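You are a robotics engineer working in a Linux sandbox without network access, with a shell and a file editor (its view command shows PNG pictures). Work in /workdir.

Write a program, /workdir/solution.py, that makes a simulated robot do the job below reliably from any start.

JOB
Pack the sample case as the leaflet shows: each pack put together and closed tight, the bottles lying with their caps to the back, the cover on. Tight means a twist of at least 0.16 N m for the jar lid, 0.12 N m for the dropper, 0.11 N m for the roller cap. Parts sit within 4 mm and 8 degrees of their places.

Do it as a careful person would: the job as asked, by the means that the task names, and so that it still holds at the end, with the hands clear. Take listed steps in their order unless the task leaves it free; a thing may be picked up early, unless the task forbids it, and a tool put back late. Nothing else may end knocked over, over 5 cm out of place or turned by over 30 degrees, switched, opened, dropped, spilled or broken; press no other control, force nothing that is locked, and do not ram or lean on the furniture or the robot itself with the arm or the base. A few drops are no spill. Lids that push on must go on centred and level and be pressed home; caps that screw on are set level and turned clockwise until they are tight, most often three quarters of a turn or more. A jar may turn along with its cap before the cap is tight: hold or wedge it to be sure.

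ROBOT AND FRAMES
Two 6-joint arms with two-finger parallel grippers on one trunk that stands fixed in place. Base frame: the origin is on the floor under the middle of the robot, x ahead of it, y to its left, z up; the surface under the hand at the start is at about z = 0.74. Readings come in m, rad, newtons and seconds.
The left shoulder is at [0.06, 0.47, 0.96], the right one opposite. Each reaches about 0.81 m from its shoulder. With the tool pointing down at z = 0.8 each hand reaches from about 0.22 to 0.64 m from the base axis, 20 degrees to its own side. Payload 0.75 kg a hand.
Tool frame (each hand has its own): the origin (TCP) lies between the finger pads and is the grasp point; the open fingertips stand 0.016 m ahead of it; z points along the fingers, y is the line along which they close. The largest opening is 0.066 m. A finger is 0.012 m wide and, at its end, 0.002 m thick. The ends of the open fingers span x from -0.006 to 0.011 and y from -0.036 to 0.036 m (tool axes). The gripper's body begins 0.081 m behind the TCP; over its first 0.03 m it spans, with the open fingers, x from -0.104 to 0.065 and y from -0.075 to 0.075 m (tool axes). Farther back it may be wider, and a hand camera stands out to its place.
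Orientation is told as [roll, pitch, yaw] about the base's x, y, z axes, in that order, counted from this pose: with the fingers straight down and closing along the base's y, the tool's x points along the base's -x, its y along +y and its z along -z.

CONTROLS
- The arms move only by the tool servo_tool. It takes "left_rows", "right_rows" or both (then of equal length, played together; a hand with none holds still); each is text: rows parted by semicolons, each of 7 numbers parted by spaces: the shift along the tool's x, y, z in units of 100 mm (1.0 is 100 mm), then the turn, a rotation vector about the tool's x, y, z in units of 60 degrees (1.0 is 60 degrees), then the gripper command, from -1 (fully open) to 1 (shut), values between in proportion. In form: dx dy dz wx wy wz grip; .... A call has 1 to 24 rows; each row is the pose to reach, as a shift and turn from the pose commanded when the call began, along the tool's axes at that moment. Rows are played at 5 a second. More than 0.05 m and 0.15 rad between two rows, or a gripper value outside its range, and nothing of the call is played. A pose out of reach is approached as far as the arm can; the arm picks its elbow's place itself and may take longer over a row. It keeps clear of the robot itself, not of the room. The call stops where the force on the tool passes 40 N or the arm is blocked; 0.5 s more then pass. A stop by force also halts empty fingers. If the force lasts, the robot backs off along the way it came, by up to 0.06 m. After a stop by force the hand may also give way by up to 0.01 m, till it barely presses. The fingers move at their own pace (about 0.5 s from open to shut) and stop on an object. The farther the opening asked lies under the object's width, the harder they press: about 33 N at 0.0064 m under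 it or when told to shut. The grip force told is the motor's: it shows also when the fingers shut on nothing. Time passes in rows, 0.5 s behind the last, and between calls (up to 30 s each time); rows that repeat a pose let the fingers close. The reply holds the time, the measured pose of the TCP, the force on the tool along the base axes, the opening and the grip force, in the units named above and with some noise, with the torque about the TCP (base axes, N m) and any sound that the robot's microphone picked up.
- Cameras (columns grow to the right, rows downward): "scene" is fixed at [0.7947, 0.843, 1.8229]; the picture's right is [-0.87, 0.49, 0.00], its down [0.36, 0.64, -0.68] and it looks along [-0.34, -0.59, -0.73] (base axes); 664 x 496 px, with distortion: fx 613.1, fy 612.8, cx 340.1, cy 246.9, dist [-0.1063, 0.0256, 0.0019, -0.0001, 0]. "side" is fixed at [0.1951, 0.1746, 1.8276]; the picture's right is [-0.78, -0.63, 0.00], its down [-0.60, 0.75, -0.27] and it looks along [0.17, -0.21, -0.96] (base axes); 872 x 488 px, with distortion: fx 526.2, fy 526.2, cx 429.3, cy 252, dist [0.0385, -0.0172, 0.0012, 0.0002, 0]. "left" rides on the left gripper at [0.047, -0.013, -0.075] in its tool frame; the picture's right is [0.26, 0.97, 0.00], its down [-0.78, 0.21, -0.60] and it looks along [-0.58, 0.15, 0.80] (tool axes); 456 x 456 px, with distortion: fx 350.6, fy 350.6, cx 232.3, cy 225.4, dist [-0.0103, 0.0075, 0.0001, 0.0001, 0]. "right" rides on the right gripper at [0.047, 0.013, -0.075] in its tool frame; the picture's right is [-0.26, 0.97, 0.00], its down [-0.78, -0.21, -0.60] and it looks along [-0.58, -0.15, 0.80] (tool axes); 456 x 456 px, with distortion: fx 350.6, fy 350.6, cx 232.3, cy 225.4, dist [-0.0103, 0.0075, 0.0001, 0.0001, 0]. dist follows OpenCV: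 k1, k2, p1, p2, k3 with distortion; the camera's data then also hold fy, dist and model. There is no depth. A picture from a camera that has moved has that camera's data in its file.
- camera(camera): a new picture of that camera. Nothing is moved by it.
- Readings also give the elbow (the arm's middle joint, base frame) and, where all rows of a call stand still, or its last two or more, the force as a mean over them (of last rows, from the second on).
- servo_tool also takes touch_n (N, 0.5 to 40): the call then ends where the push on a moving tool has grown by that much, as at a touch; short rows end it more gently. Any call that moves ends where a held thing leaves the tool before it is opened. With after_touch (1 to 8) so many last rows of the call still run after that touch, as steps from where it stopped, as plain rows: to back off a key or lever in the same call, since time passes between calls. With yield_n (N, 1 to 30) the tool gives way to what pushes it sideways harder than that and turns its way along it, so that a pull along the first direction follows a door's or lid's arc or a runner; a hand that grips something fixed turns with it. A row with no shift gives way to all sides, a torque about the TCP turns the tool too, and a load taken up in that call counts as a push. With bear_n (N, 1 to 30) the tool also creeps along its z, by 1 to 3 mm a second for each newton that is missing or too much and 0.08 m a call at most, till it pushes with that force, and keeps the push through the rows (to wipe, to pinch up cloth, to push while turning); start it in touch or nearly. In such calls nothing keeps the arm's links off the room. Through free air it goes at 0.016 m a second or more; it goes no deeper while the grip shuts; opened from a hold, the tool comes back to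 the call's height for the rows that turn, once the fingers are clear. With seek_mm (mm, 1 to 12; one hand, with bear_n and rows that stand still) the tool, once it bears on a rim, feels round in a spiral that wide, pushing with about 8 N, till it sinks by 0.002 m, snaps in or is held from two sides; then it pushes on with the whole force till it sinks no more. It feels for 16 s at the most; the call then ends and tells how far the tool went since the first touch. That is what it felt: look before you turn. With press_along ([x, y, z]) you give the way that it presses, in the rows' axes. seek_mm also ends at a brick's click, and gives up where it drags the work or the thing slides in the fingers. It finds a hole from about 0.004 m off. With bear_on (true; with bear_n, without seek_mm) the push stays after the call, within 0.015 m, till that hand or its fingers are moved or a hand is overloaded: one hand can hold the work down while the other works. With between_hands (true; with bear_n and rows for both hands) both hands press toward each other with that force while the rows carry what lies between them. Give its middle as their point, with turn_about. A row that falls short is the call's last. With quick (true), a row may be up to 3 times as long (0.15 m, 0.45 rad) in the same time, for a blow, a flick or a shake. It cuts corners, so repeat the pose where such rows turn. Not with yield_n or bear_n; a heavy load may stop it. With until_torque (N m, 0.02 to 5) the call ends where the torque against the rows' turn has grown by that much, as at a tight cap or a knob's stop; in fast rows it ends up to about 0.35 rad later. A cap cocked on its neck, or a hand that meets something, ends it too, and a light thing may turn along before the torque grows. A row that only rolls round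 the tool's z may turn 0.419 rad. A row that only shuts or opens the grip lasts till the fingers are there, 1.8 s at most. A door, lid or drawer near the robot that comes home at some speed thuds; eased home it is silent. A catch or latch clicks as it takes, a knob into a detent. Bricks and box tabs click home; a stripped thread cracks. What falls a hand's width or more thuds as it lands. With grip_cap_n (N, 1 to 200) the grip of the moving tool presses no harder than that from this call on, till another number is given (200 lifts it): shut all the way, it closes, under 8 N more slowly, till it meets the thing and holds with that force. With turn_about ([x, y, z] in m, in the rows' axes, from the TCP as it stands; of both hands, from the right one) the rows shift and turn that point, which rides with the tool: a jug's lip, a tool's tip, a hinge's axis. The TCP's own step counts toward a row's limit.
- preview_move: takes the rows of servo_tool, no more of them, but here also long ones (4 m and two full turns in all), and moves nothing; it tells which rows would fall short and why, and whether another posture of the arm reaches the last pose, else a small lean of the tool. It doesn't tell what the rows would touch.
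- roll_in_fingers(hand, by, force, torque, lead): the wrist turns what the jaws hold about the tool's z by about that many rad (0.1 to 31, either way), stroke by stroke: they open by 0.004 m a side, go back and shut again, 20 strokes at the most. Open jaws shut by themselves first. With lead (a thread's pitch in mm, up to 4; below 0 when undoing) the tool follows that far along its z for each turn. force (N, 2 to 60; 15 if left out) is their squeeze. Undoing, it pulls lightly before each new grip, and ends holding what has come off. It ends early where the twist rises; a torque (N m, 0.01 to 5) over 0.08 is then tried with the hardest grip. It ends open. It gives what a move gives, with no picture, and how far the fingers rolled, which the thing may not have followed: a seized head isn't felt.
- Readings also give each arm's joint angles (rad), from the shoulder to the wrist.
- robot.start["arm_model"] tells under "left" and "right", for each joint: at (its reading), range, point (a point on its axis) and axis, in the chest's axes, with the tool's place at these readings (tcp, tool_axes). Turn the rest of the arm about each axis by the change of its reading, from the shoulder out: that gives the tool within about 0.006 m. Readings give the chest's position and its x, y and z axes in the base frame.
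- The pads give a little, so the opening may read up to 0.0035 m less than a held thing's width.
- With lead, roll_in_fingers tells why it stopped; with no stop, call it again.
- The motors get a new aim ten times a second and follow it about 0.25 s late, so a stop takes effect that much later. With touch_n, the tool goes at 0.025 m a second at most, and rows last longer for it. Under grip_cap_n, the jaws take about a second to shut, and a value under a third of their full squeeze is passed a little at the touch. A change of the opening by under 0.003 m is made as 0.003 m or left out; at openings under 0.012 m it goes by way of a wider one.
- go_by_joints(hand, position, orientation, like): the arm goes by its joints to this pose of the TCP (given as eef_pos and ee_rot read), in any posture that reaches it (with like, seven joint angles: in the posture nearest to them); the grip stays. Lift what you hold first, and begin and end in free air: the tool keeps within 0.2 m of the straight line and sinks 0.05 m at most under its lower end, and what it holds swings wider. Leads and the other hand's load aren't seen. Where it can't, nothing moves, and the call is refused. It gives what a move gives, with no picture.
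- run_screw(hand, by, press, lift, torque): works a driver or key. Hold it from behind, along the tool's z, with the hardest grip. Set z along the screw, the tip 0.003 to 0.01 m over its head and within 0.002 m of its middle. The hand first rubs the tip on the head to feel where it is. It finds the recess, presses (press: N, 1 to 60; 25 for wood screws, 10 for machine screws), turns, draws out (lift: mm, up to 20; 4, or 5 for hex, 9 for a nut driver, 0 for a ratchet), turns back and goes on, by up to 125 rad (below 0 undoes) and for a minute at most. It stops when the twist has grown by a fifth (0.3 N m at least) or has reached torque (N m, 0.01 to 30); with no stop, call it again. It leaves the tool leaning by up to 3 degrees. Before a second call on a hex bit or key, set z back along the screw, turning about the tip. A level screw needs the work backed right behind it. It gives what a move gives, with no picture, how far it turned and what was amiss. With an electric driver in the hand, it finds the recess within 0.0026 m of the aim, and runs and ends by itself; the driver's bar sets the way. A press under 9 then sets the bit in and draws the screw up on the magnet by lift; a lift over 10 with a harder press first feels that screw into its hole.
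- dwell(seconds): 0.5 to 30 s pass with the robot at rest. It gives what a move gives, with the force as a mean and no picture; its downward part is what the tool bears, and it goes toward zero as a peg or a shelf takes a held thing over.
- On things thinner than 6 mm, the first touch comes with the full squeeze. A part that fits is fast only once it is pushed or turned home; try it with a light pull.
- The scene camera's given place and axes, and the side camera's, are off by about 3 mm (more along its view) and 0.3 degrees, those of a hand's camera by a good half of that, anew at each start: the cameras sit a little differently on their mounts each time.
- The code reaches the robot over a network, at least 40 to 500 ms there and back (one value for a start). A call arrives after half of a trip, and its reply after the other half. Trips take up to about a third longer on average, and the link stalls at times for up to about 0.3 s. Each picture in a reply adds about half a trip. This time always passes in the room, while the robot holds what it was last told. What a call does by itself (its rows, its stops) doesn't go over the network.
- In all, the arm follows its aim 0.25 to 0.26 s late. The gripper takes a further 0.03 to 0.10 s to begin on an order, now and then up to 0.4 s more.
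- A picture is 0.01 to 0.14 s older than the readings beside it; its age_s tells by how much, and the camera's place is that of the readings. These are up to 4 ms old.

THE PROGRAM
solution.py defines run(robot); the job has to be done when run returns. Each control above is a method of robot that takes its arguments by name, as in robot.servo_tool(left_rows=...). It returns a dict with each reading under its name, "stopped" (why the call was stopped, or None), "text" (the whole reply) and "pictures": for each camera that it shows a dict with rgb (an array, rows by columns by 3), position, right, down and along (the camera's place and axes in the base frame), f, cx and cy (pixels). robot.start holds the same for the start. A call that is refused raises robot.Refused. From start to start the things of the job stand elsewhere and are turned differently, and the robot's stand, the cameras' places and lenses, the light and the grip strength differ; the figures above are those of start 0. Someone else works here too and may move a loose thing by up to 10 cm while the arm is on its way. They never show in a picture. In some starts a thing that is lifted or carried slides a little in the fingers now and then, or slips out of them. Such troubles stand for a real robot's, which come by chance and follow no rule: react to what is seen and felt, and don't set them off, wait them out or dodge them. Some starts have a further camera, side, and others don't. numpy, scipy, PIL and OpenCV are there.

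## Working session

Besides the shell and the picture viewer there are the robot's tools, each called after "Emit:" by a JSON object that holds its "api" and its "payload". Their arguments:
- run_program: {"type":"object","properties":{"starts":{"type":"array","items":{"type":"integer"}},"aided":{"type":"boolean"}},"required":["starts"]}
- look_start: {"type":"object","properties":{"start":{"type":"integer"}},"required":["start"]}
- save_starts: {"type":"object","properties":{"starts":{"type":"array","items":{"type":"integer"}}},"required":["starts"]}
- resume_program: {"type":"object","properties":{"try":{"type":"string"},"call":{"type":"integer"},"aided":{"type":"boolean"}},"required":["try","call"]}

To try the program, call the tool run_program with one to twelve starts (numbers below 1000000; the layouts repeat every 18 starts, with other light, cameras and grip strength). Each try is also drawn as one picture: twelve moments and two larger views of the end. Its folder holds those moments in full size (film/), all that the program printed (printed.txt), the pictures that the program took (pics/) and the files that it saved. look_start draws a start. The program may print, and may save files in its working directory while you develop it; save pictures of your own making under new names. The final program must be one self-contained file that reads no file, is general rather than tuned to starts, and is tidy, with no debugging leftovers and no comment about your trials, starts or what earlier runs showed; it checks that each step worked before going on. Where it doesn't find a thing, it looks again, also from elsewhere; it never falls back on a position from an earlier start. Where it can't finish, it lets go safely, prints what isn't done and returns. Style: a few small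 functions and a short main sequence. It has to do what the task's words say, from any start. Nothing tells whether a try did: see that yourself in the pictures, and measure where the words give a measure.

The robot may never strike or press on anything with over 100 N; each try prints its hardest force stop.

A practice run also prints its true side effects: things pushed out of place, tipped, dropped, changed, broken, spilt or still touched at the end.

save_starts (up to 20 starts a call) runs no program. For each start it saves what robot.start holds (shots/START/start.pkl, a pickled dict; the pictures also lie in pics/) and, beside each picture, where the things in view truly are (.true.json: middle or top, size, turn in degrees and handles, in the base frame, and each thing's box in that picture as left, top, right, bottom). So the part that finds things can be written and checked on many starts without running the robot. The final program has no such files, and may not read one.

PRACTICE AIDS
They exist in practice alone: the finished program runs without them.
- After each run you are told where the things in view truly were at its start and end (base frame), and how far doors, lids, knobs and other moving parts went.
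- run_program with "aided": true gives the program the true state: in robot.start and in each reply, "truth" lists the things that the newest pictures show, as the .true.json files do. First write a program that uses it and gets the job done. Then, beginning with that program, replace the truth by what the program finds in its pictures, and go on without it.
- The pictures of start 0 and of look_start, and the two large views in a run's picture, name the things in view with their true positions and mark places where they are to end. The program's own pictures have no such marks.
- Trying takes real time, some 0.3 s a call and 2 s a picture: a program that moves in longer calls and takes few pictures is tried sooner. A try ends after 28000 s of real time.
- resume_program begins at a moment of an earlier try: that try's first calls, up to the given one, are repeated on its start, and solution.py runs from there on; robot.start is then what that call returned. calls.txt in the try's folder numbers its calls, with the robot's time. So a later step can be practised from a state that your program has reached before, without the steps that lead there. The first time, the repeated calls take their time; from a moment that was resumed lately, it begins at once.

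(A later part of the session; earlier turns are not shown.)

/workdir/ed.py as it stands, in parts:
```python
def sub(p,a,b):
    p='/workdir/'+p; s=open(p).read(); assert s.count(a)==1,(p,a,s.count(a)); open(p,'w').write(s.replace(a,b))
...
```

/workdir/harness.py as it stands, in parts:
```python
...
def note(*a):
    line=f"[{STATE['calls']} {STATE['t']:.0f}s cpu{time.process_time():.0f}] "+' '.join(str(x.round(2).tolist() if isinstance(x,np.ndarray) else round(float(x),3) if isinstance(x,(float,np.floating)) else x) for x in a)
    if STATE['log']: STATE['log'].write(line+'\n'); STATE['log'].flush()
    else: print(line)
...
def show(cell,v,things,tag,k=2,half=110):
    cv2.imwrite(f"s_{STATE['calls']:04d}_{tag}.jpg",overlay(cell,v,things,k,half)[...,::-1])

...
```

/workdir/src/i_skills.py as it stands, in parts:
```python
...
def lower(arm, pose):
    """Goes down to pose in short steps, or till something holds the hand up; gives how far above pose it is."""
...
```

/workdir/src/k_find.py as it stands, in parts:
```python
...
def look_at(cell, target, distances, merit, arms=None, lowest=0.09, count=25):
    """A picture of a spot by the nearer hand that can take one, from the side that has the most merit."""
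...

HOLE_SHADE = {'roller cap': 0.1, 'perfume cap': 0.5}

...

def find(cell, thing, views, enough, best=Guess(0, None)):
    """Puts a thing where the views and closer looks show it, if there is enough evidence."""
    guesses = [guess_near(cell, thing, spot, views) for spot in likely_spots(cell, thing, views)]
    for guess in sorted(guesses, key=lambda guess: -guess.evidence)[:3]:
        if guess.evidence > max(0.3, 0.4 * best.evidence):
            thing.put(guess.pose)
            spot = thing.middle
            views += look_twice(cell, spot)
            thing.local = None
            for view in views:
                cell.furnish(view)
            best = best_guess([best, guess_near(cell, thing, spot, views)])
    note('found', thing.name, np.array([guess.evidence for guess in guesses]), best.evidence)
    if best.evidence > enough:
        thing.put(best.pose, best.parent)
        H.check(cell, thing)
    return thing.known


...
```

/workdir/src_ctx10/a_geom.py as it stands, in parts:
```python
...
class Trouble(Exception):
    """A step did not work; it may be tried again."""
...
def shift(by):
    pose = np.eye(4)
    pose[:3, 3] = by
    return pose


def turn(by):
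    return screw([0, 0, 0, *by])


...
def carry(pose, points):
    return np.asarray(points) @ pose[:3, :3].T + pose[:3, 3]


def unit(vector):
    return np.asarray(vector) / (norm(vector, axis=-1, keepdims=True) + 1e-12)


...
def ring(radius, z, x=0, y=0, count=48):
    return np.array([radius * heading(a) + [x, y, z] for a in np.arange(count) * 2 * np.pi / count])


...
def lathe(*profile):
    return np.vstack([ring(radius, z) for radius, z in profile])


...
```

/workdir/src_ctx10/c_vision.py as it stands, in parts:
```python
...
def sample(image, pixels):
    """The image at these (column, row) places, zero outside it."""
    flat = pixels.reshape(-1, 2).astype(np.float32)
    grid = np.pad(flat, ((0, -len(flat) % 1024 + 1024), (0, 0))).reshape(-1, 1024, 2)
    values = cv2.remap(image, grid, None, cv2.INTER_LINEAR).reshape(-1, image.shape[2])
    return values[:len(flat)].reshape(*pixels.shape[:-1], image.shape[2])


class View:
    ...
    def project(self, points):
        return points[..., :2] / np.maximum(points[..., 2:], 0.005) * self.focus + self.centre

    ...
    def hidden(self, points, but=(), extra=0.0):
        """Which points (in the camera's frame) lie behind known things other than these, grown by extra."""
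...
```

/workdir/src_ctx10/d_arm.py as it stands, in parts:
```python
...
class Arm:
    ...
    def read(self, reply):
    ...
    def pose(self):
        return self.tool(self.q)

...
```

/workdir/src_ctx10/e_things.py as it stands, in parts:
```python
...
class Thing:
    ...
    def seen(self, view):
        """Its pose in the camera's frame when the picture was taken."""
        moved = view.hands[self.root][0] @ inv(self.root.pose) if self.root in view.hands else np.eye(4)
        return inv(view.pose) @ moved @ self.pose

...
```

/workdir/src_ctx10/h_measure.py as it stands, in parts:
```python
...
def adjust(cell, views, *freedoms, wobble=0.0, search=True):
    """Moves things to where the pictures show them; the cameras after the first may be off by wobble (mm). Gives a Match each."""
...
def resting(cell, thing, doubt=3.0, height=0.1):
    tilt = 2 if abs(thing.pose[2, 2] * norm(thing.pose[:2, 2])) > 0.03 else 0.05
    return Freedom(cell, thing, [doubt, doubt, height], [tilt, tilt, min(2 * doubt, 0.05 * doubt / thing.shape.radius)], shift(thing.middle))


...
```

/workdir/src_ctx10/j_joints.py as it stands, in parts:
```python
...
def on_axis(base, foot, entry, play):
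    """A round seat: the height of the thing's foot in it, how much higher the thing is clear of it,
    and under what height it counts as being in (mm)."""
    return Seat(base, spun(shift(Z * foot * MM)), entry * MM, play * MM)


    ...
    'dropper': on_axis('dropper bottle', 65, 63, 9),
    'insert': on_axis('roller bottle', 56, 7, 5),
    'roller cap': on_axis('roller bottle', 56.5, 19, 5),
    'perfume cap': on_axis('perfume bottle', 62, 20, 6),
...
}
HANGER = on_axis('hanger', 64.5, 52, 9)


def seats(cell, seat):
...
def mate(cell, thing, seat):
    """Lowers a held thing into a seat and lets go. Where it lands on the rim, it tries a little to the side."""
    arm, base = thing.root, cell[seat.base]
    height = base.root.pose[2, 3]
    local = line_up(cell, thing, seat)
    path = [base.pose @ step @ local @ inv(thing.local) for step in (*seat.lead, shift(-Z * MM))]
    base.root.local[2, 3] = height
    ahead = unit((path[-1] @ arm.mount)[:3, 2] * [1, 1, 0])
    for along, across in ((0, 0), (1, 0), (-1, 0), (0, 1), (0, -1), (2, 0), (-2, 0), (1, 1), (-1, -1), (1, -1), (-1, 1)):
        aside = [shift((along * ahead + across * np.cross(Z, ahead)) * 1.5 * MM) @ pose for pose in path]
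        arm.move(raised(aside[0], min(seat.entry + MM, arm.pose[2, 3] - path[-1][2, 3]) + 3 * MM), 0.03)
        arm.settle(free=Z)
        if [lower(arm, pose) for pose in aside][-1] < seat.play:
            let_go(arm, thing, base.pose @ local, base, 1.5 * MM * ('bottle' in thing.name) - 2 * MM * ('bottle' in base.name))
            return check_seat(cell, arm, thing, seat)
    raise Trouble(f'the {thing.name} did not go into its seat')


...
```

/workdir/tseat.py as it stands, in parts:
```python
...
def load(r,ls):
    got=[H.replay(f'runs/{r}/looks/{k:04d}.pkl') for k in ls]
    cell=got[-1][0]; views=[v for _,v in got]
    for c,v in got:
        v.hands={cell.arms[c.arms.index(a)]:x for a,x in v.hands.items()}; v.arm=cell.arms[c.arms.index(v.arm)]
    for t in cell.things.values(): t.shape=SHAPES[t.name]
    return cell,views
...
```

View /workdir/view/a.png

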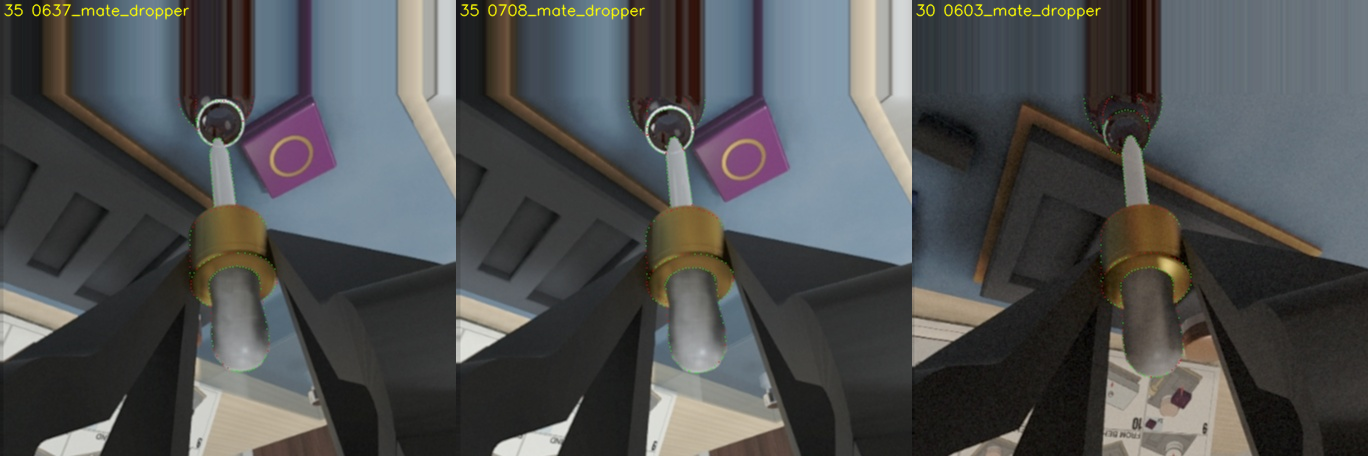

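```bash
cd /workdir; python3 - <<'EOF'
from ed import *
p='src/k_find.py'
s=open(p).read()
a=s.index("HOLE_SHADE ="); b=s.index("def find(cell")
s=s[:a]+'''HOLE_SHADE = {'roller cap': 0.055, 'perfume cap': 0.55}


def end_shades(cell, view, cap):
    """For the foot and the top of a cap: how squarely the view shows it, and how dark it is beside the surroundings."""
    adjust(cell, [view], resting(cell, cap))
    around = np.median(sample(view.rgb, view.project(carry(inv(view.pose), cap.middle + ring(0.03, -0.01)))))
    ends, disc = [cap.seen(view) @ shift(Z * end * MM) for end in (0, 27)], lathe((1.5, 0), (3, 0), (4.5, 0)) * MM
    return [(side * unit(end[:3, 3]) @ end[:3, 2] * (1 - view.hidden(carry(end, disc), [cap]).mean()),
             np.percentile(sample(view.rgb, view.project(carry(end, disc))).mean(1), 25) / (around + 1))
            for side, end in zip((1, -1), ends)]


def turn_right_way(cell, cap):
    """Turns a lying cap end for end if its top is the darker one, which is the hole."""
    axis = cap.pose[:3, 2]
    views = [view for way in (axis, -axis) for view in
             look_at(cell, cap.middle, (0.17, 0.24), lambda towards_eye: 3 * min(towards_eye @ way, 0.75), lowest=0.05, count=100)]
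    if ends := [max(end) for end in zip(*(end_shades(cell, view, cap) for view in views))]:
        foot, top = (shade if facing > 0.3 else HOLE_SHADE[cap.name] for facing, shade in ends)
        note('  ends', cap.name, np.array(ends), 'FLIP' if top < foot else '')
        [H.show(cell, view, [cap], f'ends_{cap.name}{k}'.replace(' ', '_'), 3, 50) for k, view in enumerate(views)]
        if top < foot:
            cap.local = cap.local @ END_FOR_END


'''+s[b:]
open(p,'w').write(s)
p='src/j_joints.py'
sub(p,"HANGER = on_axis('hanger', 64.5, 52, 9)\n","HANGER = on_axis('hanger', 64.5, 52, 9)\nEND_FOR_END = shift(Z * 27 * MM) @ turn(X * np.pi)\n")
sub(p,"on_axis('roller bottle', 56, 7, 5)","on_axis('roller bottle', 56, 7, 7)")
sub(p,"on_axis('roller bottle', 56.5, 19, 5)","on_axis('roller bottle', 56.5, 19, 6.5)")
sub(p,'''    """Lowers a held thing into a seat and lets go. Where it lands on the rim, it tries a little to the side."""
    arm, base = thing.root, cell[seat.base]
''','''    """Lowers a held thing into a seat and lets go. Where it lands on the rim, it tries a little to the side;
    a cap that goes on nowhere at all is upside down."""
    arm, base, gaps = thing.root, cell[seat.base], []
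''')
sub(p,'''        if [lower(arm, pose) for pose in aside][-1] < seat.play:
''','''        gaps += [lower(arm, pose) for pose in aside][-1:]
        if gaps[-1] < seat.play:
''')
sub(p,'''    raise Trouble(f'the {thing.name} did not go into its seat')''','''    if thing.name.endswith(' cap') and min(gaps) > seat.entry - MM:
        thing.local = thing.local @ END_FOR_END
    raise Trouble(f'the {thing.name} did not go into its seat')''')
EOF
cat > tends.py <<'EOF'
from tseat import *
H.STATE['quiet']=1
for f in sorted(glob.glob('runs/04[0-4]_*/log.txt')+glob.glob('runs/05[1-9]_*/log.txt')):
    r=f.split('/')[1]; looks=sorted(int(os.path.basename(p)[:-4]) for p in glob.glob(f'runs/{r}/looks/*.pkl'))
    for l in open(f):
        m=re.match(r'\[(\d+) .*?\] +ends (\w+ cap) (.*)',l)
        if m:
            cell,views=load(r,[k for k in looks if k<=int(m[1])][-2:]); cap=cell[m[2]]
            ends=[max(end) for end in zip(*(end_shades(cell,v,cap) for v in views))]
            print(r,m[2][:4],np.round(ends,2).tolist(),'was',m[3])
EOF
python3 tends.py
```

```text
040_start37 roll [[0.1, 0.07], [0.36, 0.16]] was [-0.47, 0.08, 31.28, 24.25] [0.36, 0.39, 15.92, 16.44]
040_start37 roll [[0.1, 0.07], [0.36, 0.16]] was [0.1, 0.5, 11.75, 31.67] [-0.23, -0.01, 60.58, 30.17]
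040_start37 perf [[-0.91, 1.87], [1.0, 2.04]] was [-1.0, 0.1, 106.5, 96.86] [1.0, 0.09, 111.67, 121.22]
040_start39 perf [[-0.93, 0.71], [1.0, 0.99]] was [-1.0, 0.02, 84.75, 86.14] [1.0, 0.1, 88.42, 99.22]
040_start40 roll [[-0.02, 0.34], [0.18, 0.43]] was [-0.31, 0.09, 19.92, 16.75] [0.18, 0.31, 17.83, 18.22]
040_start40 roll [[-0.02, 0.34], [0.18, 0.43]] was [-0.02, 0.27, 13.47, 27.28] [-0.12, -0.07, 45.42, 28.19]
040_start40 perf [[-0.83, 0.65], [1.0, 2.18]] was [-1.0, 0.21, 80.61, 72.28] [1.0, 0.1, 73.31, 125.42]
040_start46 roll [[0.16, 0.02], [0.3, 0.13]] was [-0.42, -0.07, 51.11, 31.83] [0.3, 0.25, 13.17, 15.14]
040_start46 roll [[0.16, 0.02], [0.3, 0.13]] was [0.15, 0.3, 6.81, 14.64] [-0.28, -0.03, 20.97, 18.06]
040_start47 roll [[0.21, 0.03], [0.02, 0.23]] was [-0.16, 0.17, 38.81, 36.67] [0.02, 0.39, 20.83, 20.22]
040_start47 roll [[0.21, 0.03], [0.02, 0.23]] was [0.21, 0.56, 7.42, 36.33] [-0.33, 0.22, 29.97, 29.5]
040_start47 perf [[-0.9, 0.86], [1.0, 1.36]] was [-1.0, 0.01, 84.11, 112.33] [1.0, -0.11, 91.14, 135.39]
040_start48 roll [[0.2, 0.29], [0.04, 0.18]] was [-0.18, 0.1, 46.53, 32.06] [0.04, 0.35, 16.47, 22.92]
040_start48 roll [[0.2, 0.29], [0.04, 0.18]] was [0.2, 0.48, 21.86, 24.89] [-0.33, 0.12, 30.36, 25.64]
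040_start48 perf [[-0.89, 1.04], [1.0, 0.87]] was [-1.0, -0.1, 80.47, 79.5] [1.0, -0.13, 86.31, 101.72]
040_start50 roll [[0.22, 0.26], [0.3, 0.01]] was [-0.42, -0.05, 74.69, 39.39] [0.3, 0.72, 1.61, 17.56]
040_start50 roll [[0.22, 0.26], [0.3, 0.01]] was [0.22, 0.49, 35.53, 51.56] [-0.35, 0.05, 36.78, 33.0]
040_start50 perf [[0.12, 0.13], [0.02, 0.95]] was [-0.16, -0.38, 107.72, 114.97] [0.02, 0.8, 85.56, 89.25]
040_start50 perf [[0.12, 0.13], [0.02, 0.95]] was [0.12, 0.34, 24.11, 71.64] [-0.25, -0.0, 161.78, 128.39]
040_start51 roll [[-0.13, 0.21], [0.26, 0.01]] was [-0.39, 0.09, 34.47, 25.17] [0.26, 0.72, 1.33, 16.25]
040_start51 roll [[-0.13, 0.21], [0.26, 0.01]] was [-0.13, 0.26, 43.78, 40.39] [-0.0, 0.5, 59.78, 34.86]
040_start51 perf [[-0.92, 0.93], [1.0, 1.13]] was [-1.0, -0.06, 104.39, 92.44] [1.0, -0.06, 108.5, 109.92]
041_start0 roll [[0.77, 0.01], [0.76, 0.1]] was [[0.77, 0.03], [0.77, 0.11]] 
041_start1 roll [[0.46, 0.01], [0.62, 0.14]] was [[0.46, 0.02], [0.62, 0.15]] 
041_start2 roll [[0.64, 0.0], [0.72, 0.14]] was [[0.63, 0.07], [0.72, 0.15]] 
042_start10 roll [[0.8, 0.0], [0.8, 0.1]] was [[0.8, 0.01], [0.8, 0.11]] 
042_start10 perf [[0.43, 0.89], [0.62, 0.1]] was [[0.43, 0.94], [0.62, 0.15]] FLIP
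042_start2 roll [[0.78, 0.1], [0.74, 0.0]] was [[0.78, 0.11], [0.74, 0.01]] FLIP
042_start3 roll [[0.72, 0.0], [0.71, 0.11]] was [[0.72, 0.02], [0.71, 0.11]] 
042_start4 roll [[0.72, 0.0], [0.65, 0.14]] was [[0.72, 0.02], [0.65, 0.16]] 
042_start5 roll [[0.41, 0.02], [0.71, 0.1]] was [[0.4, 0.03], [0.71, 0.11]] 
042_start5 roll [[0.73, 0.11], [0.51, 0.0]] was [[0.73, 0.11], [0.52, 0.0]] FLIP
042_start6 roll [[0.74, 0.0], [0.66, 0.09]] was [[0.74, 0.0], [0.66, 0.1]] 
042_start7 roll [[0.74, 0.02], [0.73, 0.13]] was [[0.74, 0.02], [0.72, 0.14]] 
042_start8 roll [[0.75, 0.13], [0.31, 0.01]] was [[0.75, 0.13], [0.3, 0.02]] FLIP
044_start11 roll [[0.58, 0.0], [0.49, 0.09]] was [[0.57, 0.03], [0.49, 0.12]] 
044_start3 roll [[0.54, 0.11], [0.77, 0.0]] was [[0.53, 0.11], [0.77, 0.01]] FLIP
044_start5 roll [[0.46, 0.01], [0.72, 0.08]] was [[0.45, 0.03], [0.72, 0.1]] 
044_start9 roll [[0.65, 0.0], [0.62, 0.16]] was [[0.65, 0.0], [0.63, 0.19]] 
051_start30 roll [[0.41, 0.01], [0.79, 0.08]] was [[0.4, 0.03], [0.79, 0.11]] 
051_start31 roll [[0.71, 0.0], [0.64, 0.1]] was [[0.7, 0.03], [0.64, 0.11]] 
051_start32 roll [[0.71, 0.0], [0.73, 0.14]] was [[0.7, 0.01], [0.73, 0.15]] 
051_start32 perf [[0.7, 0.59], [0.58, 0.97]] was [[0.7, 0.7], [0.58, 1.01]] 
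051_start33 roll [[0.72, 0.0], [0.0, 0.46]] was [[0.72, 0.01], [0.67, 0.43]] 
051_start34 roll [[0.52, 0.02], [0.64, 0.16]] was [[0.51, 0.2], [0.64, 0.18]] FLIP
051_start35 roll [[0.79, 0.09], [0.64, 0.0]] was [[0.79, 0.11], [0.64, 0.0]] FLIP
```

```bash
cd /workdir; ls; wc -l src/*.py
```

```text
__pycache__
bench.py
bheld.py
build.py
cal005.pkl
casefits.pkl
collect1.py
crops.py
data.py
devrob.py
devvis.py
dig.py
dims.py
dry.py
dry.txt
ed.py
exp.py
exp_cap.py
exp_jar.py
expbase.py
final.py
fitkin.py
fitpack.py
harness.py
kin.py
last.sh
lib_dev.py
lk.py
loader.py
looks.py
off.py
overs.py
p1.py
pics
plot.py
rect.py
runs
seg.sh
sfm.py
sh.py
shots
solution.py
src
src_ctx10
src_ctx7
src_ctx8
src_ctx9
start0
t1.py
t10.py
t11.py
t12.py
t13.py
t14.py
t15.py
t16.py
t17.py
t18.py
t19.py
t2.py
t20.py
t21.py
t22.py
t23.py
t24.py
t25.py
t26.py
t27.py
t28.py
t29.py
t3.py
t30.py
t31.py
t32.py
t33.py
t34.py
t4.py
t5.py
t6.py
t7.py
t8.py
t9.py
tends.py
tfaint.py
tfam.py
tins.py
tseat.py
tseat2.py
tseat3.py
tseat4.py
tseat5.py
tseat6.py
tseat7.py
view
which.txt
   154 src/a_geom.py
    83 src/b_kin.py
   139 src/c_vision.py
   171 src/d_arm.py
    88 src/e_things.py
   167 src/f_cell.py
   124 src/g_calib.py
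   111 src/h_measure.py
   323 src/i_skills.py
   323 src/j_joints.py
   381 src/k_find.py
   177 src/l_job.py
  2241 total
```

```bash
cd /workdir; cat build.py; cat loader.py; cat exp.py; cat expbase.py; cat harness.py
```

```text
"""dev: src/*.py without the logging -> final.py (copy to solution.py for a real try; loader.py is the dev loader)"""
import ast,glob,re
text=''.join(open(f).read() for f in sorted(glob.glob('/workdir/src/*.py'))); lines=text.split('\n'); drop=set()
for n in ast.walk(ast.parse(text)):
    if isinstance(n,(ast.Expr,ast.Assign)) and any(isinstance(m,ast.Name) and m.id in('note','H') for m in ast.walk(n)): drop|=set(range(n.lineno-1,n.end_lineno))
text='\n'.join(l for k,l in enumerate(lines) if k not in drop and not l.endswith('# dev')); lines=text.split('\n')
for n in ast.walk(ast.parse(text)):
    if isinstance(n,ast.ExceptHandler) and n.name and not any(isinstance(m,ast.Name) and m.id==n.name for m in ast.walk(n)): lines[n.lineno-1]=lines[n.lineno-1].replace(' as '+n.name,'')
text='\n'.join(lines); open('/workdir/final.py','w').write(text); tree=ast.parse(text)
for f in ast.walk(tree):
    if isinstance(f,ast.FunctionDef):
        names=[m for m in ast.walk(f) if isinstance(m,ast.Name)]; loads={m.id for m in names if isinstance(m.ctx,ast.Load)}
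        un=({m.id for m in names if isinstance(m.ctx,ast.Store)}|{a.arg for a in f.args.args})-loads-{'_','self'}
        if un: print('unused in',f.name,un)
words=re.findall(r'\w+',text)
print('used once:',[n for n in [f.name for f in ast.walk(tree) if isinstance(f,(ast.FunctionDef,ast.ClassDef))]+[m.id for s in tree.body if isinstance(s,ast.Assign) for t in s.targets for m in ast.walk(t) if isinstance(m,ast.Name)] if words.count(n)==1])
print(len(lines),'lines; over 130:',sum(len(l)>130 for l in lines),'longest',max(map(len,lines)))
import sys; sys.path.insert(0,'/workdir')
import harness
def run(robot):
    g=dict(harness.sol.__dict__,H=harness); [exec(compile(open(f'/workdir/{f}.py').read(),f'/workdir/{f}.py','exec'),g) for f in ('expbase','exp')]
    try: g['go'](harness.begin(robot))
    except Exception:
        import traceback; harness.crash()
def go(robot):
    run(robot); note('END left:',[(a.__name__,n) for a,n in steps_left(H.STATE['cell'])])
_init=Cell.__init__
def _new(s,robot): _init(s,robot); H.STATE['cell']=s
Cell.__init__=_new
def resume(robot,path):
    cell=H.restore(robot,path); H.STATE['cell']=cell
    try: work(cell)
    except Trouble as t: note('GAVE UP',t); empty_hands(cell)
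    for a in cell.arms: cell.park(a)
    note('END left:',[(a.__name__,n) for a,n in steps_left(cell)])
def truth(robot,*names):
    robot.camera(camera='scene')
    for n in names:
        t=robot.truth[n]; note('  TRUE',n,(np.array(t['centre'])*1000).round(),t['yaw'],t['tilt'],'' if t['call']==H.STATE['calls'] else 'OLD')
def snap(robot,cam,tag):
    cv2.imwrite(f's_{tag}.jpg',(255*(robot.camera(camera=cam)['pictures'][cam]['rgb'][...,::-1]/255)**.75).astype(np.uint8))
"""dev: loads the sources into one namespace, logs, checkpoints"""
import os
os.environ.setdefault('OPENBLAS_NUM_THREADS','1')
import sys,glob,pickle,time,types,traceback,json
import numpy as np,cv2
cv2.setNumThreads(1)
np.set_printoptions(suppress=True,linewidth=250)
sol=types.ModuleType('sol'); sys.modules['sol']=sol
STATE=dict(calls=0,t=0,log=None,pics=0,cell=None,t0=time.time())
def note(*a):
    line=f"[{STATE['calls']} {STATE['t']:.0f}s cpu{time.process_time():.0f}] "+' '.join(str(x.round(2).tolist() if isinstance(x,np.ndarray) else round(float(x),3) if isinstance(x,(float,np.floating)) else x) for x in a)
    if STATE['log']: STATE['log'].write(line+'\n'); STATE['log'].flush()
    else: print(line)
sol.note=note; sol.H=sys.modules[__name__]
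for f in sorted(glob.glob('/workdir/src/*.py')): exec(compile(open(f).read(),f,'exec'),sol.__dict__)
NAMES={'cream jar':'jar','inner cup':'cup','jar liner':'liner','jar lid':'lid','powder compact':'compact','case cover':'cover','roller insert':'insert','kitting board':'board','sample case':'case','dropper hanger':'hanger'}
class Spy:
    def __init__(s,robot): s.robot=robot; s.start=robot.start; s.Refused=robot.Refused; s.truth={}; s.take(robot.start); s.last=robot.start; s.picture=None
    def take(s,r):
        for t in r.get('truth',[]) or []:
            n=NAMES.get(t['name'],t['name']); old=s.truth.get(n)
            if 'pictures' in r and r['pictures'] or not old: s.truth[n]=dict(t,call=STATE['calls'])
    def __getattr__(s,name):
        def f(**kw):
            STATE['calls']+=1
            try: r=getattr(s.robot,name)(**kw)
            except s.Refused as e:
                STATE['calls']-=1; note('  REFUSED',name,str(e),{k:np.round(v,3).tolist() if isinstance(v,list) else v[:60] if isinstance(v,str) else v for k,v in kw.items()},[(s.last[h+'_joint angles'],s.last[h+'_eef_pos']) for h in('left','right') if kw.get('hand',h)==h]); raise
            s.take(r); STATE['t']=r.get('time_s',STATE['t'])
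            if 'time_s' in r:
                s.last=r
                extra=[l for l in r['text'].split('\n') if not l.startswith(('left_','right_','time_s','chest','truth','hardest press','stops so far','hardest force')) and 'joints allow' not in l]
                if extra: note('  said',name,extra,[r[h+'_joint angles'] for h in('left','right')] if r.get('stopped') else '')
            else: s.picture=r['pictures'][kw['camera']]; STATE['pics']+=1
            return r
        return f
def begin(robot):
    STATE['log']=open('log.txt','w'); return Spy(robot)
def save(cell,tag):
    robot=cell.robot
    if not isinstance(robot,Spy): return
    cell.robot=None
    pickle.dump((cell,STATE['calls']),open(f"cp_{STATE['calls']:04d}_{tag}.pkl",'wb')); cell.robot=robot; note('==',tag)
def restore(robot,path):
    cell,STATE['calls']=pickle.load(open(glob.glob('/workdir/runs/'+path)[0],'rb')); cell.robot=robot; cell.heard=''
    for a in cell.arms: a.read(robot.start)
    return cell
def check(cell,*things):
    robot=cell.robot
    if not isinstance(robot,Spy) or not robot.truth: return
    out=[]
    for th in things:
        t=robot.truth.get(th.name)
        if t and th.known:
            d=(th.middle-t['centre'])*1000; tilt=sol.angle(th.pose[:3,2],sol.Z)/sol.DEG
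            out.append(f"{th.name} d={d.round(1).tolist()} tilt {tilt:.0f}/{t['tilt']:.0f}"+(f" yaw {np.degrees(np.arctan2(*th.pose[1::-1,2])):.0f}/{t['yaw']:.0f}" if tilt>10 else '')+('' if t['call']>=STATE['calls']-8 else ' OLD'))
    note('    true?',*out)
def true_pose(t,name):
    s=sol; h=t['size'][2]
    if name=='board': return s.shift([*t['centre'][:2],0.75])
    if name in('case','hanger'): return s.shift([*t['centre'][:2],0.75])
    T=s.shift(t['centre'])@s.turn(s.Z*t['yaw']*s.DEG)@s.turn(s.Y*t['tilt']*s.DEG)@s.shift([0,0,-h/2])
    return T@s.shift([0,0,0.052]) if name=='dropper' else T

import copyreg
def _shape(key): return SH[key]
SH=dict(sol.SHAPES,LEAFLET=sol.TABLE,TABLE=sol.TABLE,UNKNOWN=sol.UNKNOWN,STAND=sol.STAND); KEY={id(v):k for k,v in SH.items()}
copyreg.pickle(sol.Shape,lambda s:(_shape,(KEY[id(s)],)) if id(s) in KEY else (object.__new__,(sol.Shape,),s.__dict__))
copyreg.pickle(sol.View,lambda v:(type(None),()))
_look=sol.Cell.look
def look(cell,arm=None):
    v=_look(cell,arm); robot=cell.robot
    if isinstance(robot,Spy):
        os.makedirs('looks',exist_ok=True); cell.robot=None; v.tag=f"{STATE['calls']:04d}"
        pickle.dump((cell,arm,robot.picture,robot.truth),open(f"looks/{v.tag}.pkl",'wb')); cell.robot=robot
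    return v
sol.Cell.look=look
class Fake:
    Refused=KeyError
    def __init__(s,p): s.p=p
    def dwell(s,**k): return {}
    def camera(s,camera): return {'pictures':{camera:s.p}}
def replay(path):
    cell,arm,p,truth=pickle.load(open(path,'rb')); cell.robot=Fake(p); v=_look(cell,arm); v.truth=truth; v.tag=os.path.basename(path)[:-4]; return cell,v
def overlay(cell,v,things,k=2,half=None,at=None):
    from devvis import draw
    cell.furnish(v); p=v.project(sol.carry(things[0].seen(v),things[0].shape.middle) if at is None else at)
    return draw(sol.__dict__,v,[(t.shape,t.seen(v),[t]) for t in things],k,None if half is None else (*p,half))
def show(cell,v,things,tag,k=2,half=110):
    cv2.imwrite(f"s_{STATE['calls']:04d}_{tag}.jpg",overlay(cell,v,things,k,half)[...,::-1])

def crash():
    t,e,tb=sys.exc_info(); note('CRASH',t.__name__,e,'|',' < '.join(f'{f.name}:{f.lineno}' for f in traceback.extract_tb(tb)[::-1]))
```

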